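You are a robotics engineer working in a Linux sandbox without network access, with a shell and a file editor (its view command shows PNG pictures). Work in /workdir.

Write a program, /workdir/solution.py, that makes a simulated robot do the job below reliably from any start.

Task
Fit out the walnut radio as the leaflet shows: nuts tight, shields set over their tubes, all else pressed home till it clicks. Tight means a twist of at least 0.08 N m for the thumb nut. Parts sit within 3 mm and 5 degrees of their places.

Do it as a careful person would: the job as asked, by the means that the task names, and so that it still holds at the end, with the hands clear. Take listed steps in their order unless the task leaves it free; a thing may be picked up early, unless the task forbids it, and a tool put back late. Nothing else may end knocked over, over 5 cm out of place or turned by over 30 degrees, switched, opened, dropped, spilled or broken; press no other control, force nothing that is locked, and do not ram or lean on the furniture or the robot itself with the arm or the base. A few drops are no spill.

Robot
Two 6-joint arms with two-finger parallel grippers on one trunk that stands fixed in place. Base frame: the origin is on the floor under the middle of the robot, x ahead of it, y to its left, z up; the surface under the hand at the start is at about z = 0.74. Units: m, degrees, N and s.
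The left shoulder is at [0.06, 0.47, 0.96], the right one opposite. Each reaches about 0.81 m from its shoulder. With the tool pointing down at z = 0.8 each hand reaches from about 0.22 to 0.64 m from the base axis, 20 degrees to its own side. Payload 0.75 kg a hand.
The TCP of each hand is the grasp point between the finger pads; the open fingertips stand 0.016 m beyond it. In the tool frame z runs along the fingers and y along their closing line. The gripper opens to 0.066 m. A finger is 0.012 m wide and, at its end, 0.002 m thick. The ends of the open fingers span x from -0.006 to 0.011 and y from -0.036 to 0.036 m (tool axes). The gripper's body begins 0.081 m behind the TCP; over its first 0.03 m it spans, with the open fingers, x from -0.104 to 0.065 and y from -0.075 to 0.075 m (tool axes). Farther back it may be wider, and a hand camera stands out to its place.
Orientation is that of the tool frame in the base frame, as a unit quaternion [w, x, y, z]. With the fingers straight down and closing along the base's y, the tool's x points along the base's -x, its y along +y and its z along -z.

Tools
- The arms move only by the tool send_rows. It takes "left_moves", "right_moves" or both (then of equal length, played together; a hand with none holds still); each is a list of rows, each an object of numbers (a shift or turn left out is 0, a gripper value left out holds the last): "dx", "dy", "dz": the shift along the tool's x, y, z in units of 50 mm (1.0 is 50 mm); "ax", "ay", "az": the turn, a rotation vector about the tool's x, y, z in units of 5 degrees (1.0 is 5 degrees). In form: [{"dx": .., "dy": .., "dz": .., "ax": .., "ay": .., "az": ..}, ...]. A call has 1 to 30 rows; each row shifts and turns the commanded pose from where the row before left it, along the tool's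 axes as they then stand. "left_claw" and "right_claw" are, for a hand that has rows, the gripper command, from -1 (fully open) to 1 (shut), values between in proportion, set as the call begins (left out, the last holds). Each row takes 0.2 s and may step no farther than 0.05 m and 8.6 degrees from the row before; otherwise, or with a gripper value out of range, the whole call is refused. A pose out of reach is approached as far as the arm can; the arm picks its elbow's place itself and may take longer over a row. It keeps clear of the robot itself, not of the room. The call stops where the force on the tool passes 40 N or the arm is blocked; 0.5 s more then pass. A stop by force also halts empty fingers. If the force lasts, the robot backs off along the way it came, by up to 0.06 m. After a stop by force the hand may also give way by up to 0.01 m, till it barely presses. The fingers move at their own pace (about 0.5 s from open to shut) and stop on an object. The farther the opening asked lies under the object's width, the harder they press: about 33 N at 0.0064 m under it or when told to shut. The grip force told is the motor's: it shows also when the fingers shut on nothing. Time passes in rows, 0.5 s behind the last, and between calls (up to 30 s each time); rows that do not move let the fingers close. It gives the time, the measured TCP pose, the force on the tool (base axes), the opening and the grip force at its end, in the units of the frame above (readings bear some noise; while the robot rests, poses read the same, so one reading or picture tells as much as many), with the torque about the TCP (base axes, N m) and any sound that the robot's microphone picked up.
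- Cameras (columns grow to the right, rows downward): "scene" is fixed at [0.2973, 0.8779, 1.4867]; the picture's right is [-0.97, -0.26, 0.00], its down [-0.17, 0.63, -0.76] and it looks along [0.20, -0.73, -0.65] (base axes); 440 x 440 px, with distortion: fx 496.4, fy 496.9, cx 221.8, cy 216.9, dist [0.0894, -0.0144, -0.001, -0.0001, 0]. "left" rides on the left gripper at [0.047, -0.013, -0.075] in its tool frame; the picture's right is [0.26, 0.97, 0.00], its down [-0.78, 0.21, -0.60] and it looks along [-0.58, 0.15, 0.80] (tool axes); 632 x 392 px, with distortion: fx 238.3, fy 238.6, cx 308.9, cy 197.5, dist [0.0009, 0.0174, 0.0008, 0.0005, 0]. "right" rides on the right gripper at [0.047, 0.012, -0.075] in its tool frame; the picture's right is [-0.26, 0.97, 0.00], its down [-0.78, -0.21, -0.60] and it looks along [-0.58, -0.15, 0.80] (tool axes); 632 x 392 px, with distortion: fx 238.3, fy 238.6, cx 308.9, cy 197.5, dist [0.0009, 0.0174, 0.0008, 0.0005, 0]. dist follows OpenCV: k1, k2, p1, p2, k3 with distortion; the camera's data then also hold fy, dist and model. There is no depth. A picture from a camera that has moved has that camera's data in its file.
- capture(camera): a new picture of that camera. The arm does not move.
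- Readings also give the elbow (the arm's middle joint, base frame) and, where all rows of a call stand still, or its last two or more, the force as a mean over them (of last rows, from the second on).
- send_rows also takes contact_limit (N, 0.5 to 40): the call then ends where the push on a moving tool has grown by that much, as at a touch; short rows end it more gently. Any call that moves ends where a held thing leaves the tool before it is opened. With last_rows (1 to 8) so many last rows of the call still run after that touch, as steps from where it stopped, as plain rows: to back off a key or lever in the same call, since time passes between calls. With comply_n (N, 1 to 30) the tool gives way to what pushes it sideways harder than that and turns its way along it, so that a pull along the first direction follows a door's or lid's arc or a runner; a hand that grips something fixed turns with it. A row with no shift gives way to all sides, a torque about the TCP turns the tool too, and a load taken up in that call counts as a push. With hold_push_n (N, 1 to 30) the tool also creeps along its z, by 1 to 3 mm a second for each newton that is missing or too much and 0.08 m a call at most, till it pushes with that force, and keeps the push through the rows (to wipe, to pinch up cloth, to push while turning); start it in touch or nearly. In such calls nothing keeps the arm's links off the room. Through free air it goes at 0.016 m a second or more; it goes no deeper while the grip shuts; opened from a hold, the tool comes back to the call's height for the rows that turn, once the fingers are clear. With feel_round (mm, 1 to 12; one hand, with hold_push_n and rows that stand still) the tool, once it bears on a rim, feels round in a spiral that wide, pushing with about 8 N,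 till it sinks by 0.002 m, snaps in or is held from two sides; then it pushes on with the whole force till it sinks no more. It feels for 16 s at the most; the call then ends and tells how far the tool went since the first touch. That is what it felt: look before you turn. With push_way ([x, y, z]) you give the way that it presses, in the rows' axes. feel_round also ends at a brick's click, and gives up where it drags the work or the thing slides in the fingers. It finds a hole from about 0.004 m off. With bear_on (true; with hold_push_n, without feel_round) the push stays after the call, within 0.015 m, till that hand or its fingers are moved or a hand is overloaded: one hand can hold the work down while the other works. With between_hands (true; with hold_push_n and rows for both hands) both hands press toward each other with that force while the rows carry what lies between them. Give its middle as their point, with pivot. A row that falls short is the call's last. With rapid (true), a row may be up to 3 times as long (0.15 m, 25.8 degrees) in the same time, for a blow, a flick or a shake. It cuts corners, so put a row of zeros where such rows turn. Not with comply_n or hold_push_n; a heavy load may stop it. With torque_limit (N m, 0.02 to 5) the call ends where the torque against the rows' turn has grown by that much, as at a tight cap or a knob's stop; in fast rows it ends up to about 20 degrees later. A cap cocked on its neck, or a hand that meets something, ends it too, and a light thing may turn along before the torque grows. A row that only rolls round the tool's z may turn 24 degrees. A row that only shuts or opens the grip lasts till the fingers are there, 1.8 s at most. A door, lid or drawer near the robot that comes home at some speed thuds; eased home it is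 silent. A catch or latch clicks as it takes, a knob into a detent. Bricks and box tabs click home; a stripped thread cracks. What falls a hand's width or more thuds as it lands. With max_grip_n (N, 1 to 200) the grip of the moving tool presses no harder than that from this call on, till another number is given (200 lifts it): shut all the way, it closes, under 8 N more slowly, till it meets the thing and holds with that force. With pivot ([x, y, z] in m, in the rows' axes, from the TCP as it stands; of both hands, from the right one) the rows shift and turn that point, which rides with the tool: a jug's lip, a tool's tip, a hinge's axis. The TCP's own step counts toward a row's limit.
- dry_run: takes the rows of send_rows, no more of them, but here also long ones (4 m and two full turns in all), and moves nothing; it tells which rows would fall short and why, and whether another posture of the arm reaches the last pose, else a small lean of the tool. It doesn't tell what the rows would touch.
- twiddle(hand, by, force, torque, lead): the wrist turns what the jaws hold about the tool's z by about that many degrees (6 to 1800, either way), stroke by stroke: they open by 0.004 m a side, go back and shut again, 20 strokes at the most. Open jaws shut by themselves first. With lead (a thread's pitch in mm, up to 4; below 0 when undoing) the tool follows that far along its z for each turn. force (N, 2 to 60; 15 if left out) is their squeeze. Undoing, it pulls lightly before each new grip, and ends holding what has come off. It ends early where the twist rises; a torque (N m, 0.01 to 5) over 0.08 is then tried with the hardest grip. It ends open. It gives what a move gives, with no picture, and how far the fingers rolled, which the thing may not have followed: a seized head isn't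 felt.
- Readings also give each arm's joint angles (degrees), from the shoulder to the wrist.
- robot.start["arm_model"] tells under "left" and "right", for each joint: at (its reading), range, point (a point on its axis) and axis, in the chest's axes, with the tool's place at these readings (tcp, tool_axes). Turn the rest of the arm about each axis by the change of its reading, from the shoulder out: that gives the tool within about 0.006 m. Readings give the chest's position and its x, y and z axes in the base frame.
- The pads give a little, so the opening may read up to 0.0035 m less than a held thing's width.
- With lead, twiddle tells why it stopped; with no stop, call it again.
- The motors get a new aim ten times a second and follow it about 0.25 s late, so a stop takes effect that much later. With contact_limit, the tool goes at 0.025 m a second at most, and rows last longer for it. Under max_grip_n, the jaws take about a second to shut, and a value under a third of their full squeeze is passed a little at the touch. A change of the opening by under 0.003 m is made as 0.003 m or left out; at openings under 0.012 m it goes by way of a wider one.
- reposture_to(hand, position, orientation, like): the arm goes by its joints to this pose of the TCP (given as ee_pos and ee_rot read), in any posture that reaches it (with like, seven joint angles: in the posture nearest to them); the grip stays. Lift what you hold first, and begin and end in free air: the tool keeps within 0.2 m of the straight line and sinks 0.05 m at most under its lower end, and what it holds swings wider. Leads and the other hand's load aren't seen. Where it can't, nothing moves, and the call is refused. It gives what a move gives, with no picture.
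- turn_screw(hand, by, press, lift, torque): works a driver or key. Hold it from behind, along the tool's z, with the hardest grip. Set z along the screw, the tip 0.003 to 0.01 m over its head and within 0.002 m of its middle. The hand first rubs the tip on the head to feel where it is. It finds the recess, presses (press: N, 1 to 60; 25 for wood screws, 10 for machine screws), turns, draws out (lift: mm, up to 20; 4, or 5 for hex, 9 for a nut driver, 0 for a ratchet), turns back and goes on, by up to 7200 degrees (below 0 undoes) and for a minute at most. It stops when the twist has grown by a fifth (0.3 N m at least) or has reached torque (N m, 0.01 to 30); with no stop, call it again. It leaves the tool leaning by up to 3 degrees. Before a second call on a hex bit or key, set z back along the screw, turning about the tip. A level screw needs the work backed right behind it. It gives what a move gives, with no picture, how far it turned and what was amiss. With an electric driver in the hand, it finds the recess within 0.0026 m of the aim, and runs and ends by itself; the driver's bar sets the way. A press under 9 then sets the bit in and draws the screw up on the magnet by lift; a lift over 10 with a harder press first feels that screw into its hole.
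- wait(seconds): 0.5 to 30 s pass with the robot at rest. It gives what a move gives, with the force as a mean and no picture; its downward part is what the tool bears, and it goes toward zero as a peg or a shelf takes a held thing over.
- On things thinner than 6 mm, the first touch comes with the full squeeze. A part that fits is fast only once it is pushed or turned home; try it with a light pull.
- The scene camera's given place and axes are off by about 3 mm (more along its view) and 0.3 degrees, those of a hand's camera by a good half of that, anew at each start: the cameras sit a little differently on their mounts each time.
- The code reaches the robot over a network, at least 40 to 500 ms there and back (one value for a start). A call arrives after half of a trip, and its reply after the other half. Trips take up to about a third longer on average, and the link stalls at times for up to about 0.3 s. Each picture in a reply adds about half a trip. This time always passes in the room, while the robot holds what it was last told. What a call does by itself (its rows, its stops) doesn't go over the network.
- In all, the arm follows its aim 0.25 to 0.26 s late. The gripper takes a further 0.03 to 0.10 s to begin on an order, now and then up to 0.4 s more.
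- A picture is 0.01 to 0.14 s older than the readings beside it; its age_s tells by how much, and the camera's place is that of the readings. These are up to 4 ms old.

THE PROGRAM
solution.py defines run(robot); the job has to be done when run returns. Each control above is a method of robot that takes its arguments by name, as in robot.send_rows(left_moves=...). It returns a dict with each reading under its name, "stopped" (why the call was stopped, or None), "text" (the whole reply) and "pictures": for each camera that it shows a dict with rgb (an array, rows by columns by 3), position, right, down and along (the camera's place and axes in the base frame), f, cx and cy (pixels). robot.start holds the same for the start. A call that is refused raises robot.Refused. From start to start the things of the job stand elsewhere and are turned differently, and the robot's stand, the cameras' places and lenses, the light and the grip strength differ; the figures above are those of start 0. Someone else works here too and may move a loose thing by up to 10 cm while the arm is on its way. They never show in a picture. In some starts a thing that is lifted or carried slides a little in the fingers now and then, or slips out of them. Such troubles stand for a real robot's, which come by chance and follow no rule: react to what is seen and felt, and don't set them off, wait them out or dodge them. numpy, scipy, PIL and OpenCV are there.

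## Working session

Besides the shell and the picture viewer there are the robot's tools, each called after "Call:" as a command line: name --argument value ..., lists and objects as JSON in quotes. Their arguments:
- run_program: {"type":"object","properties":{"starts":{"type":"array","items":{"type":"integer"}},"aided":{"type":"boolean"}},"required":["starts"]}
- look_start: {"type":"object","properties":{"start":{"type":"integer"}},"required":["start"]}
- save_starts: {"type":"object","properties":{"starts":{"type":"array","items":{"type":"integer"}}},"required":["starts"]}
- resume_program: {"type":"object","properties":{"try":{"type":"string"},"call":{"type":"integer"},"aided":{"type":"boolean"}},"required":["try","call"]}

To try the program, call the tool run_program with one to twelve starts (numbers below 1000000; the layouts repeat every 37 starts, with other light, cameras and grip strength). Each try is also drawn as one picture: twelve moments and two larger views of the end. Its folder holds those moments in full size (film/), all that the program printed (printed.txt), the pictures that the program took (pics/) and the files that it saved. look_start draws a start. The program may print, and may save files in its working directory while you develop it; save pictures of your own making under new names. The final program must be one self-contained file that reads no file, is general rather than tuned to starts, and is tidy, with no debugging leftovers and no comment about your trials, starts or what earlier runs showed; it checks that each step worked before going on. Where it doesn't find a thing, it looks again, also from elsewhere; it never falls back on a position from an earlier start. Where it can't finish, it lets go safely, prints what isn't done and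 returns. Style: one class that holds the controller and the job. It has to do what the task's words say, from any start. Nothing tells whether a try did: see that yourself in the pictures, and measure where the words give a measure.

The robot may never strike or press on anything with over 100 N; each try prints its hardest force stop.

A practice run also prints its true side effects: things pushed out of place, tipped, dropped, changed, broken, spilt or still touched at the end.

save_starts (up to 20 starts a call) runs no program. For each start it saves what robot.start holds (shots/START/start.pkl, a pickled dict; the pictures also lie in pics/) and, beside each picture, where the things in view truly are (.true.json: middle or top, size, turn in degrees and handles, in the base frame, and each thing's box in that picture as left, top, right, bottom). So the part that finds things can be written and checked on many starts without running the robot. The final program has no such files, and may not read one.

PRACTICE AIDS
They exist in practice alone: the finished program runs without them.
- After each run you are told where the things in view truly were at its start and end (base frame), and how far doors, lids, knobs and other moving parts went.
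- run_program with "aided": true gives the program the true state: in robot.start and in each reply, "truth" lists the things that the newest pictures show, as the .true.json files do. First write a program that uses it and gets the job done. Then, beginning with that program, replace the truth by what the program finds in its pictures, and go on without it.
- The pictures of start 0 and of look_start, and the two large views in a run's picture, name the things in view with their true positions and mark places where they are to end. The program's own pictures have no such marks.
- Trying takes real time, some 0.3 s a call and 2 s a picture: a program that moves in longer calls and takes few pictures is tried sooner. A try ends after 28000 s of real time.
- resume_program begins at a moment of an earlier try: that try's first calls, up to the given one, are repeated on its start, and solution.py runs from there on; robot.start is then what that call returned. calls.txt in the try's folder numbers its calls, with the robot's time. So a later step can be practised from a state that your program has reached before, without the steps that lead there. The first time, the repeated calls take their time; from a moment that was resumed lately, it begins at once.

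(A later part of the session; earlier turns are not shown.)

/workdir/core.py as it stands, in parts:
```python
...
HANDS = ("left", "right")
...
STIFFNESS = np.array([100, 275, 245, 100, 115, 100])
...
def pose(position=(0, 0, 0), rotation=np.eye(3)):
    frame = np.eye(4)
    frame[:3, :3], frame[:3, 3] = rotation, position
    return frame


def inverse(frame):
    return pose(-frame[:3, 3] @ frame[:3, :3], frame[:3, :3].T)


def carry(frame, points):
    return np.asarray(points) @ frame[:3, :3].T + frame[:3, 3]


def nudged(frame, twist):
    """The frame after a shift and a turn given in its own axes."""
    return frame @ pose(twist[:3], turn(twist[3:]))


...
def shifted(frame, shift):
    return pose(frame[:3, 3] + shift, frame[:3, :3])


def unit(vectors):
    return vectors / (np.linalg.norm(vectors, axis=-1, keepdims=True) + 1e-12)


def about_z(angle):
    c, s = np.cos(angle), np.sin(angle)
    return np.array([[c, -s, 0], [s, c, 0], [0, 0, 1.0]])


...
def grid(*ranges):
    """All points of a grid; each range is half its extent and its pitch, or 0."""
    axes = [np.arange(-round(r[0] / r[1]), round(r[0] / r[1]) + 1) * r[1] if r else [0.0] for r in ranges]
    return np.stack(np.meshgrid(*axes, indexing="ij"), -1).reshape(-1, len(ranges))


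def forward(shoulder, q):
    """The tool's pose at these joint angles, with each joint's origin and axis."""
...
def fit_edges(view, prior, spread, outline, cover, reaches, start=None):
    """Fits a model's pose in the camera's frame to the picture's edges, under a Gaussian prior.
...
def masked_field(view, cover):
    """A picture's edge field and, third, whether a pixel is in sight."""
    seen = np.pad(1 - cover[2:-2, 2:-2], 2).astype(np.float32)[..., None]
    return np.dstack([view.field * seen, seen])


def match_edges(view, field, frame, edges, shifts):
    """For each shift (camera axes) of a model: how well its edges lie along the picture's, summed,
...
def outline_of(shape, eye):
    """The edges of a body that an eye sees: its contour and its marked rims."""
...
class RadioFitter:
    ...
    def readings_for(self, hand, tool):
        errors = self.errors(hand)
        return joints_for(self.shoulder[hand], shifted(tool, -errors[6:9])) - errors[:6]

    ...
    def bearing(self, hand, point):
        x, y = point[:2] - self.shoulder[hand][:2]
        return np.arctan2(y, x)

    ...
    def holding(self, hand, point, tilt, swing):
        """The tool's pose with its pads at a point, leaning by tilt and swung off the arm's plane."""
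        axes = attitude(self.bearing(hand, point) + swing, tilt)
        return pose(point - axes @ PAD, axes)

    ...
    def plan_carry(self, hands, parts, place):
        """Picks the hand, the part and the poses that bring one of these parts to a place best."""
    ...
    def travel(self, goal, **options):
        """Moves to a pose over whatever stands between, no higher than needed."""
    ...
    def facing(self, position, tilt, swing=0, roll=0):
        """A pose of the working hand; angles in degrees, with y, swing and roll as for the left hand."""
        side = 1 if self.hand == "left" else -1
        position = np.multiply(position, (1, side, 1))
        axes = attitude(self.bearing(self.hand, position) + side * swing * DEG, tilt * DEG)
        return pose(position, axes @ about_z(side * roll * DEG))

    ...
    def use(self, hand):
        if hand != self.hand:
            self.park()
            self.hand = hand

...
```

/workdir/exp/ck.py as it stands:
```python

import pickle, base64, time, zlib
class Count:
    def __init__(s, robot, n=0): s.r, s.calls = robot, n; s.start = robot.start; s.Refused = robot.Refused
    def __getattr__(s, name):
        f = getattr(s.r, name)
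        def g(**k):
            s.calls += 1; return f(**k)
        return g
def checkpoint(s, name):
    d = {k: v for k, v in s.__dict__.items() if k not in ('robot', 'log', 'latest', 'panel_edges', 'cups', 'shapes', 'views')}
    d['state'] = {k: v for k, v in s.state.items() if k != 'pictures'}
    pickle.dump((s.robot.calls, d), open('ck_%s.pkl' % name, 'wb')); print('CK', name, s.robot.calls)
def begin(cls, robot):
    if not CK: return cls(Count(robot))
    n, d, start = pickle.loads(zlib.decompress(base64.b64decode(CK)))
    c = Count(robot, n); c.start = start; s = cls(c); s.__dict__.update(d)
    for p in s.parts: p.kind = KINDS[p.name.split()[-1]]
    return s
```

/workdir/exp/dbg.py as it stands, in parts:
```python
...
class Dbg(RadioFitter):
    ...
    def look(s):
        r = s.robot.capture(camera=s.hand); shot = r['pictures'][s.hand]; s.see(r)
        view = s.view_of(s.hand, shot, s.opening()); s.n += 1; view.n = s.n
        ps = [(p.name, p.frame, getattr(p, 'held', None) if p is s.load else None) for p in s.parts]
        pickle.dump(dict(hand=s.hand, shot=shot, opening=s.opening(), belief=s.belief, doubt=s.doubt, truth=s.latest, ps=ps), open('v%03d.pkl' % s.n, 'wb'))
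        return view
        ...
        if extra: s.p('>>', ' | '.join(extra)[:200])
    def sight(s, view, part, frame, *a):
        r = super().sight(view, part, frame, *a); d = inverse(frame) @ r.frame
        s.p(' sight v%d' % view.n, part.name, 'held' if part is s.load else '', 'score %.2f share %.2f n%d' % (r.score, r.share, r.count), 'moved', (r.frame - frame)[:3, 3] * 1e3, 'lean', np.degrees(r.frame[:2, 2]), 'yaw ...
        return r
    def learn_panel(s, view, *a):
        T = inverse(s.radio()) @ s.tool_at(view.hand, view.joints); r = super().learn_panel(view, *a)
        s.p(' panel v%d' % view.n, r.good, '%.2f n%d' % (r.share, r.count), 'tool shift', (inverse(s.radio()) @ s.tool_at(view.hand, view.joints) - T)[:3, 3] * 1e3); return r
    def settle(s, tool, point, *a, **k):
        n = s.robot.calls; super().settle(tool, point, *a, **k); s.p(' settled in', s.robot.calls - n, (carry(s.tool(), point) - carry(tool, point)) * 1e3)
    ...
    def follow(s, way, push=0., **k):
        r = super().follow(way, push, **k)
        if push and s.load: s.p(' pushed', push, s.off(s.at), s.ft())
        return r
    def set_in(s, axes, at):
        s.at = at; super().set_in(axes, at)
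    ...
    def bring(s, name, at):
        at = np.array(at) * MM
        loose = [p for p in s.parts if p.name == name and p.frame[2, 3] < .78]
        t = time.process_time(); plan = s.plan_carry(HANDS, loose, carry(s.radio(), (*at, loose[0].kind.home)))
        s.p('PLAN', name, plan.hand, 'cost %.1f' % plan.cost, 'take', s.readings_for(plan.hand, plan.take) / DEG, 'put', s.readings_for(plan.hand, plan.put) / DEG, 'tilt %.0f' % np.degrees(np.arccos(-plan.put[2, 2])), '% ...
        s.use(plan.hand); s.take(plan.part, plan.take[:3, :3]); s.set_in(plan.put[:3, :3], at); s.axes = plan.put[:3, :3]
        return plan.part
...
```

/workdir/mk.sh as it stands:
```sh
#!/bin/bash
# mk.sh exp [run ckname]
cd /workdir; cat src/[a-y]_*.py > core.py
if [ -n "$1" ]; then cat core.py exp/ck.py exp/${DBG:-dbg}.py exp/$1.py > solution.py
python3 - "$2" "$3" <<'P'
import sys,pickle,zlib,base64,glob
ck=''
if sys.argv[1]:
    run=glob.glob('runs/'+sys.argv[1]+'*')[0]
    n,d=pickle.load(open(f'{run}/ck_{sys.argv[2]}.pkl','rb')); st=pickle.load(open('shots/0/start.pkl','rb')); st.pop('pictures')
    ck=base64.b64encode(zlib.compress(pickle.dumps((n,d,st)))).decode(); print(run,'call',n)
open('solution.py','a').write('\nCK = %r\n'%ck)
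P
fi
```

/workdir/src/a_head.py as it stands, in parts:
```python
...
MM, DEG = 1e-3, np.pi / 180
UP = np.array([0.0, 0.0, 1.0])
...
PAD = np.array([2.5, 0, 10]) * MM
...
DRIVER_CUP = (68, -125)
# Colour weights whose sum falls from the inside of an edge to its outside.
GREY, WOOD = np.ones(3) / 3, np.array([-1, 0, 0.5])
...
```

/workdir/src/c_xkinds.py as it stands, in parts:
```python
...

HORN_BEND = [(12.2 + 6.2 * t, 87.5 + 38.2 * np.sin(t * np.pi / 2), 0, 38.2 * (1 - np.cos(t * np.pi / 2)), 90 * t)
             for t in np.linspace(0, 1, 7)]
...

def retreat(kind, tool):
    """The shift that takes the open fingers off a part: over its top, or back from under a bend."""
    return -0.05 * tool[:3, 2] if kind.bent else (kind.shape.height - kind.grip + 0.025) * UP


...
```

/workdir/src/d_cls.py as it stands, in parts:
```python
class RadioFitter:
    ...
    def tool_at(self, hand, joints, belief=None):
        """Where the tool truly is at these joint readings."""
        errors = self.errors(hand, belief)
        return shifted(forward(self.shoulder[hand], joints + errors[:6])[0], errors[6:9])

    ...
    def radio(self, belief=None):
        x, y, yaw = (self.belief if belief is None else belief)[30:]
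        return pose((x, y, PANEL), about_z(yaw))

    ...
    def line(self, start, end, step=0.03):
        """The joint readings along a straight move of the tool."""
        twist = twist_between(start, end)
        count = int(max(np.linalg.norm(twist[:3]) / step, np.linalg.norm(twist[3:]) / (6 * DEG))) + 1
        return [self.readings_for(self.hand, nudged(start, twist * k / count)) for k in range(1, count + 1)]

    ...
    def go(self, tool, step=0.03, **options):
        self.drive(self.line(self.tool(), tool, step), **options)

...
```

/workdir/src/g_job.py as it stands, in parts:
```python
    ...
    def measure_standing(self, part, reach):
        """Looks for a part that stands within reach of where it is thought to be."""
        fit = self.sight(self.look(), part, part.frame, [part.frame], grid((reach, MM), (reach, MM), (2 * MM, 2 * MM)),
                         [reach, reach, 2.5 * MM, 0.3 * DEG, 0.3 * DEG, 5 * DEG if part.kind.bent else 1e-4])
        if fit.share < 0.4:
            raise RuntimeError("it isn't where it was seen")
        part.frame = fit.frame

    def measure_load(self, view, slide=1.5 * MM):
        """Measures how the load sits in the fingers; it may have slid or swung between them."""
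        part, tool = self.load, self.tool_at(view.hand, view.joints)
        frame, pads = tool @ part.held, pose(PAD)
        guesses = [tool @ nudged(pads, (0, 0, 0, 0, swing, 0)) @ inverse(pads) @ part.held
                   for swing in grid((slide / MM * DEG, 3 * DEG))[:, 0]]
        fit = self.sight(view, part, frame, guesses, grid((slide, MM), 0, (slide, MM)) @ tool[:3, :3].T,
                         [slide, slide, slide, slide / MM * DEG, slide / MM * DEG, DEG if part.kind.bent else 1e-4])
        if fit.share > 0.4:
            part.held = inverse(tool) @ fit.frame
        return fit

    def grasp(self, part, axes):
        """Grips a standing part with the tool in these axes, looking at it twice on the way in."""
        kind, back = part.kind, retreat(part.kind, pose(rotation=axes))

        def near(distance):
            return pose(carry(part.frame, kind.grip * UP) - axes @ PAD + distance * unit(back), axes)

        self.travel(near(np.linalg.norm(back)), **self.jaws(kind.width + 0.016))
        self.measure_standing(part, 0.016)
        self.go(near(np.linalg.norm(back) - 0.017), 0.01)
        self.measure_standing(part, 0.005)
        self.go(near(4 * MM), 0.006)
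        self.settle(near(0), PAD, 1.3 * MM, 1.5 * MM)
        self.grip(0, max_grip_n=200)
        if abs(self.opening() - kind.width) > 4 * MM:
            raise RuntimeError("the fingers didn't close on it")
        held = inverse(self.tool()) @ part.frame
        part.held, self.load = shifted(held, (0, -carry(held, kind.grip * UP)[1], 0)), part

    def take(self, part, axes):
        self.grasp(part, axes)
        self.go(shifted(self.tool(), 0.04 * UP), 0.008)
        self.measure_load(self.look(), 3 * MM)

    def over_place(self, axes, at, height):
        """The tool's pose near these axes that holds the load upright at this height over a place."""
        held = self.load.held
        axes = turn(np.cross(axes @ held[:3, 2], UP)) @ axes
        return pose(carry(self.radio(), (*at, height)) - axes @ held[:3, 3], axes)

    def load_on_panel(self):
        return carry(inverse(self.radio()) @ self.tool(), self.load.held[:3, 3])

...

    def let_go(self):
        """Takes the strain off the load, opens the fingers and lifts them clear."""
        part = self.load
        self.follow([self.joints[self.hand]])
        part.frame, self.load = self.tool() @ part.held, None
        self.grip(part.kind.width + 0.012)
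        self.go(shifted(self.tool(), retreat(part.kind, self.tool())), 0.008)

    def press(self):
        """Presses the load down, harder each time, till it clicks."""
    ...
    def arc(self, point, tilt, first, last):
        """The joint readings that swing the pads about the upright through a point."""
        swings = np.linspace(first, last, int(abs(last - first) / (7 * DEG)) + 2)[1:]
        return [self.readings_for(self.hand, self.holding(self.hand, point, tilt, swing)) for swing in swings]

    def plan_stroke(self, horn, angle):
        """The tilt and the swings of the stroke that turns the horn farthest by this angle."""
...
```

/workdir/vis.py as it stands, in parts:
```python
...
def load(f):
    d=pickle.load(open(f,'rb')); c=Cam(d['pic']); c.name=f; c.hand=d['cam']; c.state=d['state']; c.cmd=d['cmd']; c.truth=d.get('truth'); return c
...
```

View /workdir/v/a.png

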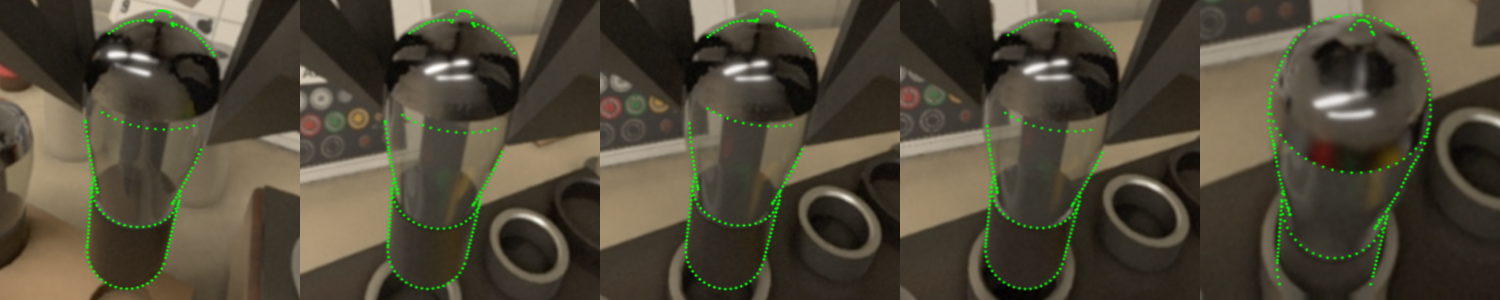

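```bash
cd /workdir; python3 - <<'E'
p='src/c_xkinds.py'; s=open(p).read()
a=s.index('HORN_BEND = '); b=s.index('def retreat')
s=s[:a]+'''HORN_BEND = [(12.4 + 6 * t, 87.5 + 38.2 * np.sin(t * np.pi / 2), 0, 38.2 * (1 - np.cos(t * np.pi / 2)), 90 * t)
             for t in np.linspace(0, 1, 9)]
HORN_BELL = [(18.4 + 38.5 * (0.25 * t + 0.75 * t ** 3.27), 125.7, t == 1, 38.2 + 62.8 * t, 90)
             for t in np.linspace(0, 1, 8)[1:]]
KINDS = {
    "nut": kind([(9.4, 0, 1), (9.4, 14, 1), (2.6, 14, 1)], grip=8.5, width=18.8, entry=20, rest=13, home=7.8),
    "tube": kind([(14.5, 0, 1), (14.5, 30, 1), (12.8, 30, 0), (14.4, 38, 0), (16.5, 48, 0), (18.2, 58, 0), (18.9, 64, 0),
                  (18.6, 70, 1), (17.2, 75, 0), (14.8, 80, 0), (10.3, 84, 0), (3, 86.7, 0), (1.5, 90, 0)],
                 grip=62, width=36, entry=15.3, rest=2),
    "shield": kind([(23.8, 0, 1), (23.8, 95.8, 1), (20.9, 100, 1), (6.8, 100, 1)],
                   grip=78, width=47.6, entry=90, rest=0, clearance=1.5),
    "coil": kind([(15.7, 0, 1), (15.7, 17.9, 0), (16.7, 17.9, 1), (16.7, 54.5, 1), (15.7, 54.5, 0), (15.7, 57.3, 0),
                  (17.5, 57.3, 1), (17.5, 60.9, 0), (16.5, 62, 0), (12.2, 62, 1)], grip=44, width=33.4, entry=10.8, rest=2),
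    "dial": kind([(27, 0, 1), (27, 1.6, 0), (14.9, 10, 0), (14.9, 21.4, 1), (12.6, 23, 0), (8, 24, 0)],
                 grip=18, width=29, entry=12, rest=2),
    "knob": kind([(13, 0, 1), (13, 20.5, 1), (11.2, 22.8, 0), (7, 24, 0)], grip=11, width=26, entry=12, rest=2),
    "driver": kind([(23.8, 0, 1), (23.8, 24.7, 0), (22.4, 26.2, 1), (14.1, 26.2, 0), (14.1, 46, 0), (13.8, 46.3, 1),
                    (10.9, 46.3, 1)], grip=37, width=27.6, entry=9.1, rest=2),
    "horn": kind([(9, 0, 1), (9, 17.8, 0), (12.2, 17.8, 1), (12.2, 24, 1), (9.2, 24, 1)] + HORN_BEND + HORN_BELL,
                 grip=42, width=20.6, entry=46, rest=30.5, home=28.3),
}


'''+s[b:]
open(p,'w').write(s)
p='src/g_job.py'; s=open(p).read()
a=s.index('    def measure_load('); b=s.index('    def grasp(')
s=s[:a]+'''    def measure_load(self, view, doubt=0.3, slide=6, swing=9):
        """Measures how the load sits in the fingers, within this doubt (mm and degrees) of how it sat.
        If the picture clearly says so, it is taken to have slid or swung between them."""
        part, tool, pads = self.load, self.tool_at(view.hand, view.joints), pose(PAD)
        frame, spread = tool @ part.held, np.array([MM, MM, MM, DEG, DEG, DEG if part.kind.bent else 1e-4])
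        guesses = [tool @ nudged(pads, (0, 0, 0, 0, angle, 0)) @ inverse(pads) @ part.held
                   for angle in grid((swing * DEG, 3 * DEG))[:, 0]]
        firm = self.sight(view, part, [frame], grid(0, 0, 0), doubt * spread)
        loose = self.sight(view, part, guesses, grid((slide * MM, MM), 0, (slide * MM, MM)) @ tool[:3, :3].T, 2 * spread)
        fit = loose if loose.share > firm.share + 0.15 else firm
        if fit.share > 0.35:
            part.held = inverse(tool) @ fit.frame
        return fit

'''+s[b:]
s=s.replace("self.measure_load(self.look(), 3 * MM)","self.measure_load(self.look(), 1.5)")
s=s.replace("self.sight(self.look(), part, part.frame, [part.frame], grid","self.sight(self.look(), part, [part.frame], grid")
s=s.replace("[reach, reach, 2.5 * MM, 0.3 * DEG,","[3 * MM, 3 * MM, 2 * MM, 0.3 * DEG,")
a=s.index('    def set_in('); b=s.index('    def let_go(')
s=s[:a]+'''    def lower(self, axes, at, height):
        """Lowers the load gently; tells whether it got down to this height or was held up on the way."""
        self.follow(self.line(self.tool(), self.over_place(axes, at, height), 2 * MM), push=1.5)
        return self.load_on_panel()[2] < height + 2.8 * MM

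    def set_in(self, axes, at):
        """Steers the load over its place and lowers it in. If it lands on the rim, it is lifted and tried again."""
        kind = self.load.kind
        self.travel(self.over_place(axes, at, kind.entry + 0.03))
        for height in (0.014, 0.006):
            view = self.look()
            self.measure_load(view)
            self.learn_panel(view, (8, 5, 3, 2))
            self.go(self.over_place(axes, at, kind.entry + height), 0.006)
        for attempt, offset in enumerate(RETRY_OFFSETS):
            view = self.look()
            self.measure_load(view, swing=24 if attempt else 9)
            self.learn_panel(view)
            across = unit((axes[:, 1] @ self.radio()[:3, :3])[:2])
            aside = at + (offset[0] * across[::-1] * (1, -1) + offset[1] * across) * MM
            self.settle(self.over_place(axes, aside, kind.entry + 2.5 * MM), self.load.held[:3, 3], kind.clearance, 2 * MM)
            if self.lower(axes, aside, kind.entry - 5.5 * MM) and self.lower(axes, at, kind.rest):
                return
            self.go(self.over_place(axes, at, kind.entry + 5 * MM), 4 * MM)
        raise RuntimeError("it won't go into its place")

'''+s[b:]
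open(p,'w').write(s)
p='src/d_cls.py'; s=open(p).read()
a=s.index('    def sight(')
s=s[:a]+'''    def sight(self, view, part, guesses, shifts, spread):
        """Measures a part. Each guessed frame is tried with every shift (base axes); the fit then
        keeps to the best of them within this spread, given in the part's own axes."""
        camera, cover, shape = self.camera(view), self.cover(view, part), part.kind.shape
        field = masked_field(view, cover)
        best = -np.inf, guesses[0]
        for guess in guesses:
            edges = outline_of(shape, carry(inverse(guess), camera[:3, 3]))
            fitting, seen = match_edges(view, field, inverse(camera) @ guess, edges, shifts @ camera[:3, :3])
            score = fitting / (seen + 15)
            if score.max() > best[0]:
                best = score.max(), shifted(guess, shifts[score.argmax()])
        fit = fit_edges(view, inverse(camera) @ best[1], np.diag(spread) ** 2, lambda eye: outline_of(shape, eye),
                        cover, (5, 3, 2, 2))
        fit.frame, fit.score = camera @ fit.frame, best[0]
        return fit
'''
open(p,'w').write(s)
p='src/a_head.py'; s=open(p).read()
s=s.replace("# Colour weights","# Where a part is aimed at each try (mm): along the hand's heading, which its camera judges worst, and across.\nRETRY_OFFSETS = ((0, 0), (0, 0), (-1.2, 0), (1.2, 0), (0, 1), (0, -1), (-2.2, 0.5), (2.2, -0.5), (-1.2, -1.2), (1.2, 1.2))\n# Colour weights")
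open(p,'w').write(s)
p='exp/dbg.py'; s=open(p).read()
a=s.index('    def sight('); b=s.index('    def learn_panel')
s=s[:a]+'''    def sight(s, view, part, guesses, shifts, *a):
        r = super().sight(view, part, guesses, shifts, *a); frame = guesses[len(guesses) // 2]
        t = 'sc%.2f sh%.2f n%d d%s lean%s%s' % (r.score, r.share, r.count, (r.frame - frame)[:3, 3] * 1e3, np.degrees(r.frame[:2, 2]), ' yaw %.1f' % np.degrees(np.arctan2(r.frame[1, 0], r.frame[0, 0])) if part.kind.bent else '')
        if part is s.load and len(shifts) == 1: s.firm = t
        else: s.p(' v%d' % view.n, part.name, 'HELD %s |' % s.firm if part is s.load else '', t)
        return r
'''+s[b:]
open(p,'w').write(s)
E
cat > exp/e10.py <<'E'
def yaw_of(F): return np.arctan2(F[1, 0], F[0, 0])
def run(robot):
    s = begin(Dbg, robot)
    horn = s.parts[-1]
    s.bring('horn', DRIVER_CUP); checkpoint(s, 'in'); s.look()
    s.let_go(); s.measure_standing(horn, .004); s.p('on panel', (inverse(s.radio()) @ horn.frame)[:3, 3] * 1e3); checkpoint(s, 'set')
    for k in range(5):
        left = (np.pi - yaw_of(inverse(s.radio()) @ horn.frame) + 1) % (2 * np.pi) - 1
        t = time.process_time(); tilt, a, b = s.plan_stroke(horn, left); s.p('STROKE', left / DEG, tilt / DEG, a / DEG, b / DEG, time.process_time() - t)
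        point = carry(horn.frame, horn.kind.grip * UP)
        s.grasp(horn, s.holding(s.hand, point, tilt, a)[:3, :3]); point = carry(s.tool(), PAD)
        s.follow(s.arc(point, tilt, a, b), push=1.5)
        if abs(b - a - left) < 1e-3:
            checkpoint(s, 'turned'); s.measure_load(s.look()); s.p('press', s.press()); s.let_go(); s.measure_standing(horn, .004); break
        s.let_go(); s.measure_standing(horn, .004); s.p('on panel', (inverse(s.radio()) @ horn.frame)[:3, 3] * 1e3)
    s.travel(s.facing((.36, .25, 1.0), 30, 0)); s.measure_standing(horn, .004); s.p('on panel', (inverse(s.radio()) @ horn.frame)[:3, 3] * 1e3); checkpoint(s, 'done')
E
./mk.sh e10 018 seen
```

```text
runs/018_start1 call 214
```

Call:
resume_program --try "018_start1" --call 214 --aided true

```text
start 1: the program crashed; ended at 639 s after 84 calls; force stops 0; side effects: wireless horn is still touched; picture: runs/019_start1/film.png
truly, at the start (base frame, m): walnut radio middle [0.492, 0.038, 0.78], turned -90.0 degrees; tube shield middle [0.645, 0.237, 0.79], turned -79.0 degrees; tube shield middle [0.647, 0.329, 0.79], turned -114.0 degrees; thumb nut middle [0.584, -0.274, 0.747], turned -112.0 degrees; thumb nut middle [0.614, -0.345, 0.747], turned -61.0 degrees; radio tube middle [0.478, 0.321, 0.791], turned -95.0 degrees; radio tube middle [0.548, 0.316, 0.791], turned -95.0 degrees; radio tube middle [0.473, 0.251, 0.791], turned -95.0 degrees; radio tube middle [0.543, 0.246, 0.791], turned -95.0 degrees; red coil middle [0.694, 0.424, 0.771], turned -78.0 degrees; green coil middle [0.44, 0.41, 0.771], turned -85.0 degrees; yellow coil middle [0.532, 0.484, 0.771], turned -119.0 degrees; tuning dial middle [0.334, -0.133, 0.752], turned -100.0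 degrees; tuning dial middle [0.37, -0.268, 0.752], turned -56.0 degrees; small knob middle [0.449, -0.169, 0.752], turned -73.0 degrees; small knob middle [0.524, -0.205, 0.752], turned -118.0 degrees
truly, at the end (base frame, m): walnut radio middle [0.492, 0.038, 0.78], turned -90.0 degrees; tube shield middle [0.645, 0.237, 0.79], turned -79.0 degrees; tube shield middle [0.647, 0.329, 0.79], turned -114.0 degrees; thumb nut middle [0.584, -0.274, 0.747], turned -112.0 degrees; thumb nut middle [0.614, -0.345, 0.747], turned -61.0 degrees; radio tube middle [0.478, 0.321, 0.791], turned -95.0 degrees; radio tube middle [0.548, 0.316, 0.791], turned -95.0 degrees; radio tube middle [0.472, 0.252, 0.791], turned -95.0 degrees; radio tube middle [0.558, 0.037, 0.845], turned -141.0 degrees; red coil middle [0.694, 0.424, 0.771], turned -78.0 degrees; green coil middle [0.492, 0.068, 0.831], turned -119.0 degrees; yellow coil middle [0.532, 0.484, 0.771], turned -119.0 degrees; tuning dial middle [0.426, 0.078, 0.813], turned -111.0 degrees; small knob middle [0.429, -0.069, 0.819], turned -106.0 degrees; horn driver middle [0.559, -0.086, 0.823], turned -72.0 degrees; horn middle [0.565, -0.126, 0.937], turned 5.0 degrees
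.7 g31
 260  v66 horn HELD sc0.61 sh0.77 n126 d[ 0.2 -0.1  0. ] lean[-0.  0.] yaw -88.2 | sc0.61 sh0.85 n138 d[ 1.3 -0.4 -0.2] lean[-0.7  0.3] yaw -87.4
 260  panel v66 False 0.00 n0 tool shift [0. 0. 0.]
 265  settled in 5 [ 0.1 -0.1  0.9]
 266  pushed 1.5 [-0.2 -0.5 42.9  0.  -0.2] F[-3 -2  1] T-0.08 w20.7 g31
 267  pushed 1.5 [ 0.1  0.  34.   0.1 -0.2] F[-4 -6  2] T-0.11 w20.7 g31
 269  v67 horn HELD sc0.61 sh0.76 n123 d[0.2 0.1 0.1] lean[-0.3  0.3] yaw -88.2 | sc0.61 sh0.82 n133 d[ 1.6 -0.3 -0.2] lean[-1.3  0.5] yaw -87.0
 269  panel v67 False 0.00 n0 tool shift [0. 0. 0.]
 272  settled in 3 [-0.3  0.4  1.2]
 273  pushed 1.5 [-1.   1.7 46.8 -0.5 -0.6] F[0 1 2] T-0.16 w20.7 g31
 275  v68 horn HELD sc0.61 sh0.81 n131 d[ 0.2 -0.1 -0. ] lean[-0.   0.2] yaw -88.2 | sc0.61 sh0.81 n132 d[ 1.2 -0.4 -0.2] lean[-0.7  0.4] yaw -87.2
 275  panel v68 False 0.00 n0 tool shift [0. 0. 0.]
 281  settled in 6 [0.6 0.2 0.7]
 282  pushed 1.5 [ 3.1  0.6 45.7 -0.6  0.1] F[-1  1  6] T-0.13 w20.5 g31
 284  v69 horn HELD sc0.64 sh0.81 n130 d[ 0.  -0.1 -0. ] lean[0.2 0.4] yaw -88.1 | sc0.64 sh0.81 n129 d[ 0.1 -0.1 -0. ] lean[0.1 0.4] yaw -87.5
 284  panel v69 False 0.00 n0 tool shift [0. 0. 0.]
 290  settled in 6 [0.4 0.4 1. ]
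 291  pushed 1.5 [-0.8 -0.9 45.1 -0.2 -0.3] F[1 2 1] T-0.15 w20.5 g30
 293  v70 horn HELD sc0.62 sh0.76 n122 d[ 0.2 -0.   0. ] lean[-0.3  0.3] yaw -88.3 | sc0.62 sh0.82 n132 d[ 0.9 -0.2 -0.1] lean[-0.8  0.4] yaw -87.4
 293  panel v70 False 0.00 n0 tool shift [0. 0. 0.]
 296  settled in 3 [-0.1 -0.1  0.8]
 297  pushed 1.5 [ 2.8  2.3 46.4 -0.6 -0.3] F[-2 -1  6] T-0.15 w20.5 g31
Traceback (most recent call last):
  File "solution.py", line 1028, in run
    s.bring('horn', DRIVER_CUP); checkpoint(s, 'in'); s.look()
    ~~~~~~~^^^^^^^^^^^^^^^^^^^^
  File "solution.py", line 1020, in bring
    s.use(plan.hand); s.take(plan.part, plan.take[:3, :3]); s.set_in(plan.put[:3, :3], at); s.axes = plan.put[:3, :3]
                                                            ~~~~~~~~^^^^^^^^^^^^^^^^^^^^^^
  File "solution.py", line 996, in set_in
    s.at = at; super().set_in(axes, at)
               ~~~~~~~~~~~~~~^^^^^^^^^^
  File "solution.py", line 893, in set_in
    raise RuntimeError("it won't go into its place")
RuntimeError: it won't go into its place
```

```bash
cd /workdir; grep -v panel runs/019_start1/printed.txt | head -36 | cut -c1-190
```

```text
 214 PLAN horn right cost 14.9 take [ 30.6  64.4  53.3 -76.1  34.  102.1] put [ 51.6  45.7  74.3 -73.2  50.5 111.6] tilt 60 0.7s
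 216  v56 horn  sc0.64 sh0.70 n184 d[-1.8  2.5  0.5] lean[ 0.1 -1.9] yaw -85.9
 218  v57 horn  sc0.67 sh0.79 n198 d[ 0.8  0.2 -0.2] lean[-0.1 -2.1] yaw -89.8
 221  settled in 2 [-0.3 -0.4 -0.3]
 224  v58 horn HELD sc0.42 sh0.82 n133 d[2.5 0.1 0.3] lean[-0.8 -2.5] yaw -89.5 | sc0.63 sh0.79 n128 d[2.9 0.  0.2] lean[-1.1 -2.4] yaw -88.8
 226  v59 horn HELD sc0.63 sh0.72 n118 d[ 0.3 -0.1  0. ] lean[ 0. -0.] yaw -88.2 | sc0.63 sh0.78 n127 d[ 1.3 -0.5 -0.2] lean[-0.6  0.2] yaw -87.4
 228  v60 horn HELD sc0.63 sh0.69 n113 d[ 0.2 -0.1 -0. ] lean[-0.4 -0.9] yaw -88.6 | sc0.64 sh0.77 n125 d[ 1.1 -0.4 -0.3] lean[-0.9 -0.6] yaw -87.6
 230  v61 horn HELD sc0.62 sh0.80 n130 d[ 0.1 -0.1 -0.1] lean[-0.  -0.6] yaw -88.3 | sc0.63 sh0.81 n131 d[ 0.7 -0.3 -0.2] lean[-0.4 -0.5] yaw -87.5
 235  settled in 5 [-0.3 -0.6 -0.8]
 236  pushed 1.5 [ 1.3  0.4 44.2 -0.3 -0.2] F[-3 -1  3] T-0.16 w20.7 g31
 238  v62 horn HELD sc0.61 sh0.77 n126 d[-0.2  0.3  0.1] lean[ 0.  -0.1] yaw -88.3 | sc0.61 sh0.75 n122 d[-0.4  0.4  0.2] lean[ 0.1 -0.2] yaw -88.4
 240  settled in 2 [0.2 0.2 0.5]
 241  pushed 1.5 [ 0.8  1.5 45.6 -0.3 -0.6] F[0 0 1] T-0.05 w20.7 g31
 243  v63 horn HELD sc0.60 sh0.74 n121 d[ 0.2 -0.   0.1] lean[-0.3 -0.1] yaw -88.2 | sc0.60 sh0.82 n133 d[ 1.7 -0.5 -0.2] lean[-1.3  0.2] yaw -87.2
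 247  settled in 4 [-0.1  0.5  1. ]
 248  pushed 1.5 [-1.4  1.4 46.  -0.2 -0.4] F[0 0 3] T-0.15 w20.7 g32
 250  v64 horn HELD sc0.61 sh0.74 n121 d[ 0.3 -0.1 -0. ] lean[0.1 0.1] yaw -88.2 | sc0.61 sh0.81 n131 d[ 1.4 -0.4 -0.2] lean[-0.7  0.4] yaw -87.3
 251  settled in 1 [-0.4 -0.1  1.1]
 252  pushed 1.5 [ 2.1  0.4 44.9 -0.4  0.1] F[-5 -7  4] T0.01 w20.7 g31
 254  v65 horn HELD sc0.62 sh0.77 n126 d[ 0. -0. -0.] lean[0.1 0.2] yaw -88.4 | sc0.62 sh0.78 n127 d[-1.3  0.4  0.2] lean[ 0.8 -0. ] yaw -89.0
 257  settled in 3 [0.2 0.2 0.8]
 258  pushed 1.5 [ 1.2  2.6 46.4 -0.4 -0.5] F[0 1 3] T-0.12 w20.7 g31
 260  v66 horn HELD sc0.61 sh0.77 n126 d[ 0.2 -0.1  0. ] lean[-0.  0.] yaw -88.2 | sc0.61 sh0.85 n138 d[ 1.3 -0.4 -0.2] lean[-0.7  0.3] yaw -87.4
 265  settled in 5 [ 0.1 -0.1  0.9]
 266  pushed 1.5 [-0.2 -0.5 42.9  0.  -0.2] F[-3 -2  1] T-0.08 w20.7 g31
 267  pushed 1.5 [ 0.1  0.  34.   0.1 -0.2] F[-4 -6  2] T-0.11 w20.7 g31
 269  v67 horn HELD sc0.61 sh0.76 n123 d[0.2 0.1 0.1] lean[-0.3  0.3] yaw -88.2 | sc0.61 sh0.82 n133 d[ 1.6 -0.3 -0.2] lean[-1.3  0.5] yaw -87.0
 272  settled in 3 [-0.3  0.4  1.2]
 273  pushed 1.5 [-1.   1.7 46.8 -0.5 -0.6] F[0 1 2] T-0.16 w20.7 g31
 275  v68 horn HELD sc0.61 sh0.81 n131 d[ 0.2 -0.1 -0. ] lean[-0.   0.2] yaw -88.2 | sc0.61 sh0.81 n132 d[ 1.2 -0.4 -0.2] lean[-0.7  0.4] yaw -87.2
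 281  settled in 6 [0.6 0.2 0.7]
 282  pushed 1.5 [ 3.1  0.6 45.7 -0.6  0.1] F[-1  1  6] T-0.13 w20.5 g31
 284  v69 horn HELD sc0.64 sh0.81 n130 d[ 0.  -0.1 -0. ] lean[0.2 0.4] yaw -88.1 | sc0.64 sh0.81 n129 d[ 0.1 -0.1 -0. ] lean[0.1 0.4] yaw -87.5
 290  settled in 6 [0.4 0.4 1. ]
 291  pushed 1.5 [-0.8 -0.9 45.1 -0.2 -0.3] F[1 2 1] T-0.15 w20.5 g30
 293  v70 horn HELD sc0.62 sh0.76 n122 d[ 0.2 -0.   0. ] lean[-0.3  0.3] yaw -88.3 | sc0.62 sh0.82 n132 d[ 0.9 -0.2 -0.1] lean[-0.8  0.4] yaw -87.4
```

```bash
cd /workdir; python3 - <<'E'
from dv import *
np.set_printoptions(precision=2)
for q in ([37,47.6,59,1.6,50,4.7],[40,46,64,1.5,62,4.7],[51.6,45.7,74.3,-73,50,111],[-40,30,85,0,45,0]):
    T,o,a=forward(np.zeros(3),np.array(q)*DEG); R=about_z(q[0]*DEG)
    J=np.cross(a,carry(T,PAD)-o)@R; C=J.T@np.diag(1/STIFFNESS)@J*1e3; print(q); print(np.c_[C,np.linalg.inv(C)])
E
python3 - <<'E'
p='/workdir/src/g_job.py'; s=open(p).read()
a=s.index('    def lower('); b=s.index('    def set_in(')
s=s[:a]+'''    def lower(self, axes, at, height, push, wiggle=0.0):
        """Lowers the load toward a height. A wiggle round the place works it in past the joints' friction."""
        goal = self.over_place(axes, at, height)
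        circle = [shifted(goal, wiggle * about_z(angle)[:, 0]) for angle in np.arange(0, 12.6, 1.05) if wiggle]
        self.follow(self.line(self.tool(), goal, 2 * MM)[:-1] + [self.readings_for(self.hand, tool) for tool in circle + [goal]],
                    push=push)
        return self.load_on_panel()[2]

'''+s[b:]
s=s.replace('''            if self.lower(axes, aside, kind.entry - 5.5 * MM) and self.lower(axes, at, kind.rest):
                return
''','''            height = self.lower(axes, aside, kind.entry - 5 * MM, 0.5)
            if height > kind.entry - 4 * MM:
                height = self.lower(axes, aside, kind.entry - 3 * MM, 5, 2.5 * MM)
            if height < kind.entry - 4 * MM and self.lower(axes, at, kind.rest, 4) < kind.rest + 3 * MM:
                return
''')
open(p,'w').write(s)
E
cat > exp/e11.py <<'E'
def trial(s, name, at, offsets):
    at = s.at = np.array(at) * MM; loose = [p for p in s.parts if p.name == name and p.frame[2, 3] < .78]
    plan = s.plan_carry(HANDS, loose, carry(s.radio(), (*at, loose[0].kind.home))); s.use(plan.hand); s.take(plan.part, plan.take[:3, :3]); axes = plan.put[:3, :3]; kind = s.load.kind
    s.travel(s.over_place(axes, at, kind.entry + 0.03))
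    for height in (0.014, 0.006):
        view = s.look(); s.measure_load(view); s.learn_panel(view, (8, 5, 3, 2)); s.go(s.over_place(axes, at, kind.entry + height), 0.006)
    checkpoint(s, 'over')
    for o in offsets:
        view = s.look(); s.measure_load(view, swing=24); s.learn_panel(view); aside = at + np.array(o) * MM; s.p('OFFSET', o)
        s.settle(s.over_place(axes, aside, kind.entry + 2.5 * MM), s.load.held[:3, 3], kind.clearance, 2 * MM)
        h = s.lower(axes, aside, kind.entry - 5 * MM, .5)
        if h > kind.entry - 4 * MM: h = s.lower(axes, aside, kind.entry - 3 * MM, 5, 2.5 * MM)
        s.p('RESULT', o, h < kind.entry - 4 * MM)
        s.go(s.over_place(axes, at, kind.entry + 5 * MM), 4 * MM)
def run(robot):
    s = begin(Dbg, robot)
    trial(s, 'horn', DRIVER_CUP, [(0,0),(2,0),(-2,0),(0,2),(0,-2),(3.5,0),(-3.5,0),(0,3.5),(0,-3.5),(0,0)])
E
./mk.sh e11 018 seen
```

```text
[37, 47.6, 59, 1.6, 50, 4.7]
[[ 0.7  -0.03  0.84  2.78  0.02 -1.13]
 [-0.03  4.24  0.    0.02  0.24 -0.01]
 [ 0.84  0.    2.06 -1.13 -0.01  0.94]]
[40, 46, 64, 1.5, 62, 4.7]
[[ 0.85 -0.03  0.74  2.01  0.02 -0.95]
 [-0.03  3.55  0.01  0.02  0.28 -0.01]
 [ 0.74  0.01  1.56 -0.95 -0.01  1.09]]
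[51.6, 45.7, 74.3, -73, 50, 111]
[[ 0.82  1.07  0.62  3.17 -0.91 -1.01]
 [ 1.07  3.88 -0.12 -0.91  0.52  0.3 ]
 [ 0.62 -0.12  2.05 -1.01  0.3   0.81]]
[-40, 30, 85, 0, 45, 0]
[[ 0.81 -0.    0.76  2.26  0.   -1.08]
 [-0.    3.18 -0.    0.    0.31 -0.  ]
 [ 0.76 -0.    1.59 -1.08 -0.    1.15]]
runs/018_start1 call 214
```

Call:
resume_program --try "018_start1" --call 214 --aided true

```text
start 1: the program ran to its end; ended at 661 s after 83 calls; force stops 0; side effects: wireless horn is still touched; picture: runs/020_start1/film.png
truly, at the start (base frame, m): walnut radio middle [0.492, 0.038, 0.78], turned -90.0 degrees; tube shield middle [0.645, 0.237, 0.79], turned -79.0 degrees; tube shield middle [0.647, 0.329, 0.79], turned -114.0 degrees; thumb nut middle [0.584, -0.274, 0.747], turned -112.0 degrees; thumb nut middle [0.614, -0.345, 0.747], turned -61.0 degrees; radio tube middle [0.478, 0.321, 0.791], turned -95.0 degrees; radio tube middle [0.548, 0.316, 0.791], turned -95.0 degrees; radio tube middle [0.473, 0.251, 0.791], turned -95.0 degrees; radio tube middle [0.543, 0.246, 0.791], turned -95.0 degrees; red coil middle [0.694, 0.424, 0.771], turned -78.0 degrees; green coil middle [0.44, 0.41, 0.771], turned -85.0 degrees; yellow coil middle [0.532, 0.484, 0.771], turned -119.0 degrees; tuning dial middle [0.334, -0.133, 0.752], turned -100.0 degrees; tuning dial middle [0.37, -0.268, 0.752], turned -56.0 degrees; small knob middle [0.449, -0.169, 0.752], turned -73.0 degrees; small knob middle [0.524, -0.205, 0.752], turned -118.0 degrees
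truly, at the end (base frame, m): walnut radio middle [0.492, 0.038, 0.78], turned -90.0 degrees; tube shield middle [0.645, 0.237, 0.79], turned -79.0 degrees; tube shield middle [0.647, 0.329, 0.79], turned -114.0 degrees; thumb nut middle [0.584, -0.274, 0.747], turned -112.0 degrees; thumb nut middle [0.614, -0.345, 0.747], turned -61.0 degrees; radio tube middle [0.478, 0.321, 0.791], turned -95.0 degrees; radio tube middle [0.548, 0.316, 0.791], turned -95.0 degrees; radio tube middle [0.472, 0.252, 0.791], turned -95.0 degrees; radio tube middle [0.558, 0.037, 0.845], turned -141.0 degrees; red coil middle [0.694, 0.424, 0.771], turned -78.0 degrees; green coil middle [0.492, 0.068, 0.831], turned -119.0 degrees; yellow coil middle [0.532, 0.484, 0.771], turned -119.0 degrees; tuning dial middle [0.426, 0.078, 0.813], turned -111.0 degrees; tuning dial middle [0.37, -0.268, 0.752], turned -56.0 degrees; small knob middle [0.449, -0.169, 0.752], turned -73.0 degrees; small knob middle [0.429, -0.069, 0.819], turned -106.0 degrees
 n125 d[-0.2  0.2  0.1] lean[-0.1  0.1] yaw -87.8 | sc0.64 sh0.81 n125 d[-0.5  0.3  0.2] lean[ 0.1 -0. ] yaw -88.2
 256  panel v65 False 0.00 n0 tool shift [0. 0. 0.]
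 256 OFFSET (0, -2)
 258  settled in 2 [ 0.4  0.2 -1.9]
 259  pushed 0.5 [-0.2 -0.9 43.5 -0.3 -0.1] F[3 3 0] T-0.13 w20.5 g31
 260  pushed 5 [-3.  -3.3 36.3  0.8  0.2] F[-1 -3  0] T-0.05 w20.5 g31
 260 RESULT (0, -2) True
 262  v66 horn HELD sc0.60 sh0.80 n121 d[ 0.3 -0.1  0.1] lean[-0.1  0.3] yaw -87.5 | sc0.63 sh0.88 n133 d[ 1.7 -0.4 -0.2] lean[-1.1  0.5] yaw -87.0
 262  panel v66 False 0.00 n0 tool shift [0. 0. 0.]
 262 OFFSET (3.5, 0)
 265  settled in 3 [0.3 0.5 0.8]
 266  pushed 0.5 [ 6.   2.2 47.8 -0.6 -0.1] F[0 0 5] T-0.15 w20.5 g31
 267  pushed 5 [ 5.1  2.  47.6 -0.5 -0.4] F[-4 -4  7] T0.15 w20.5 g31
 267 RESULT (3.5, 0) False
 269  v67 horn HELD sc0.64 sh0.79 n120 d[-0.1  0.1  0.1] lean[-0.  0.] yaw -87.4 | sc0.64 sh0.79 n119 d[-0.2  0.1  0.1] lean[-0.1  0. ] yaw -88.1
 269  panel v67 False 0.00 n0 tool shift [0. 0. 0.]
 269 OFFSET (-3.5, 0)
 271  settled in 2 [-0.2  0.3 -0.9]
 272  pushed 0.5 [-2.6  1.4 47.8 -0.5 -0.4] F[1 2 2] T-0.15 w20.5 g31
 273  pushed 5 [-5.1 -3.3 38.6  0.5  0.2] F[-3 -5  0] T0.04 w20.5 g31
 273 RESULT (-3.5, 0) True
 275  v68 horn HELD sc0.56 sh0.74 n112 d[ 0.2 -0.   0.2] lean[-0.4  0.1] yaw -87.6 | sc0.62 sh0.90 n132 d[ 2.9 -0.8 -0.3] lean[-2.4  0.7] yaw -87.4
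 275  panel v68 False 0.00 n0 tool shift [0. 0. 0.]
 275 OFFSET (0, 3.5)
 281  settled in 6 [-0.3 -0.5 -0.1]
 282  pushed 0.5 [ 1.7  5.6 47.6 -0.8 -0.5] F[-1  0  6] T-0.13 w20.5 g31
 283  pushed 5 [ 1.3  4.3 47.6 -0.7 -0.3] F[-4 -4  8] T0.15 w20.5 g31
 283 RESULT (0, 3.5) False
 285  v69 horn HELD sc0.65 sh0.78 n119 d[-0.2 -0.3 -0.1] lean[0.3 0.3] yaw -87.3 | sc0.65 sh0.82 n126 d[-0.6 -0.2 -0. ] lean[0.6 0.3] yaw -87.1
 285  panel v69 False 0.00 n0 tool shift [0. 0. 0.]
 285 OFFSET (0, -3.5)
 287  settled in 2 [-0.3 -0.3 -1.7]
 288  pushed 0.5 [ 0.3 -2.2 45.6 -0.1 -0.2] F[1 2 2] T-0.15 w20.5 g31
 289  pushed 5 [-3.5 -4.1 36.2  0.8 -0.1] F[-3 -4 -1] T0.14 w20.7 g30
 289 RESULT (0, -3.5) True
 291  v70 horn HELD sc0.62 sh0.77 n116 d[0.1 0.2 0.4] lean[-0.4  0.1] yaw -87.6 | sc0.67 sh0.87 n129 d[ 1.6 -0.   0.2] lean[-1.8  0.3] yaw -87.1
 291  panel v70 False 0.00 n0 tool shift [0. 0. 0.]
 291 OFFSET (0, 0)
 294  settled in 3 [-0.2 -0.5  0.3]
 295  pushed 0.5 [ 0.4  1.2 46.5 -0.3 -0.4] F[-1  0  2] T-0.16 w20.7 g31
 296  pushed 5 [-2.7 -1.9 35.9  0.9  0.1] F[-4 -6 -1] T0.13 w20.7 g31
 296 RESULT (0, 0) True
```

```bash
cd /workdir; grep -E "pushed|RESULT|heard" $(ls -d runs/* | tail -1)/printed.txt | cut -c1-100
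```

```text
 233  pushed 0.5 [ 1.2  0.6 44.5 -0.4 -0.1] F[1 1 3] T-0.12 w20.7 g31
 234 >> heard: pop
 234  pushed 5 [-3.4 -1.4 31.9  1.   0.4] F[-4 -5  1] T0.11 w20.7 g31
 234 RESULT (0, 0) True
 240  pushed 0.5 [ 2.5  1.9 46.5 -0.3 -0.5] F[1 2 1] T-0.13 w20.7 g31
 241  pushed 5 [-0.3 -1.6 33.6  0.6  0. ] F[-2 -3  0] T0.13 w20.7 g31
 241 RESULT (2, 0) True
 246  pushed 0.5 [-1.1  1.2 46.8 -0.3 -0.6] F[ 0 -2  2] T0.00 w20.7 g31
 247  pushed 5 [-3.5 -4.4 37.   0.7  0.1] F[-3 -6 -1] T0.13 w20.7 g31
 247 RESULT (-2, 0) True
 253  pushed 0.5 [ 2.1  4.5 47.8 -0.9 -0.4] F[-5 -6  5] T0.13 w20.7 g31
 254  pushed 5 [ 1.8  5.  47.5 -0.9 -0.5] F[-5 -6  8] T0.12 w20.7 g31
 254 RESULT (0, 2) False
 259  pushed 0.5 [-0.2 -0.9 43.5 -0.3 -0.1] F[3 3 0] T-0.13 w20.5 g31
 260  pushed 5 [-3.  -3.3 36.3  0.8  0.2] F[-1 -3  0] T-0.05 w20.5 g31
 260 RESULT (0, -2) True
 266  pushed 0.5 [ 6.   2.2 47.8 -0.6 -0.1] F[0 0 5] T-0.15 w20.5 g31
 267  pushed 5 [ 5.1  2.  47.6 -0.5 -0.4] F[-4 -4  7] T0.15 w20.5 g31
 267 RESULT (3.5, 0) False
 272  pushed 0.5 [-2.6  1.4 47.8 -0.5 -0.4] F[1 2 2] T-0.15 w20.5 g31
 273  pushed 5 [-5.1 -3.3 38.6  0.5  0.2] F[-3 -5  0] T0.04 w20.5 g31
 273 RESULT (-3.5, 0) True
 282  pushed 0.5 [ 1.7  5.6 47.6 -0.8 -0.5] F[-1  0  6] T-0.13 w20.5 g31
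 283  pushed 5 [ 1.3  4.3 47.6 -0.7 -0.3] F[-4 -4  8] T0.15 w20.5 g31
 283 RESULT (0, 3.5) False
 288  pushed 0.5 [ 0.3 -2.2 45.6 -0.1 -0.2] F[1 2 2] T-0.15 w20.5 g31
 289  pushed 5 [-3.5 -4.1 36.2  0.8 -0.1] F[-3 -4 -1] T0.14 w20.7 g30
 289 RESULT (0, -3.5) True
 295  pushed 0.5 [ 0.4  1.2 46.5 -0.3 -0.4] F[-1  0  2] T-0.16 w20.7 g31
 296  pushed 5 [-2.7 -1.9 35.9  0.9  0.1] F[-4 -6 -1] T0.13 w20.7 g31
 296 RESULT (0, 0) True
```

```bash
cd /workdir; python3 - <<'E'
p='/workdir/src/g_job.py'; s=open(p).read()
a=s.index('    def lower('); b=s.index('    def set_in(')
s=s[:a]+'''    def lower(self, axes, at, offset):
        """Lowers the load into its place; tells whether it went in. Held up, the soft arm slides
        outward, so the load starts short of its place and sweeps over it."""
        kind, place = self.load.kind, carry(self.radio(), (*at, 0))
        frame = about_z(self.bearing(self.hand, place)) * MM

        def over(short, height):
            return shifted(self.over_place(axes, at, kind.entry + height * MM), frame @ (offset[0] - short, offset[1], 0))

        self.settle(over(1.5, 2.5), self.load.held[:3, 3], kind.clearance, 2 * MM)
        way = [over(*step) for step in ((1.5, 1), (1.5, -0.5), (1, -2), (0.5, -3.5), (0, -5), (0, -6.5), (0, -8))]
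        self.follow([self.readings_for(self.hand, tool) for tool in way], push=0.3)
        return self.load_on_panel()[2] < kind.entry - 4 * MM

'''+s[b:]
a=s.index('            across = unit('); b=s.index('            self.go(self.over_place(axes, at, kind.entry + 5 * MM)')
s=s[:a]+'''            if self.lower(axes, at, offset):
                self.follow(self.line(self.tool(), self.over_place(axes, at, kind.rest), 3 * MM), push=0.3)
                return
'''+s[b:]
open(p,'w').write(s)
p='/workdir/exp/e11.py'; s=open(p).read()
a=s.index("        s.settle("); b=s.index("        s.go(s.over_place(axes, at, kind.entry + 5")
s=s[:a]+"        s.p('RESULT', o, s.lower(axes, at, o))\n"+s[b:]
open(p,'w').write(s)
E
./mk.sh e11 018 seen
```

```text
runs/018_start1 call 214
```

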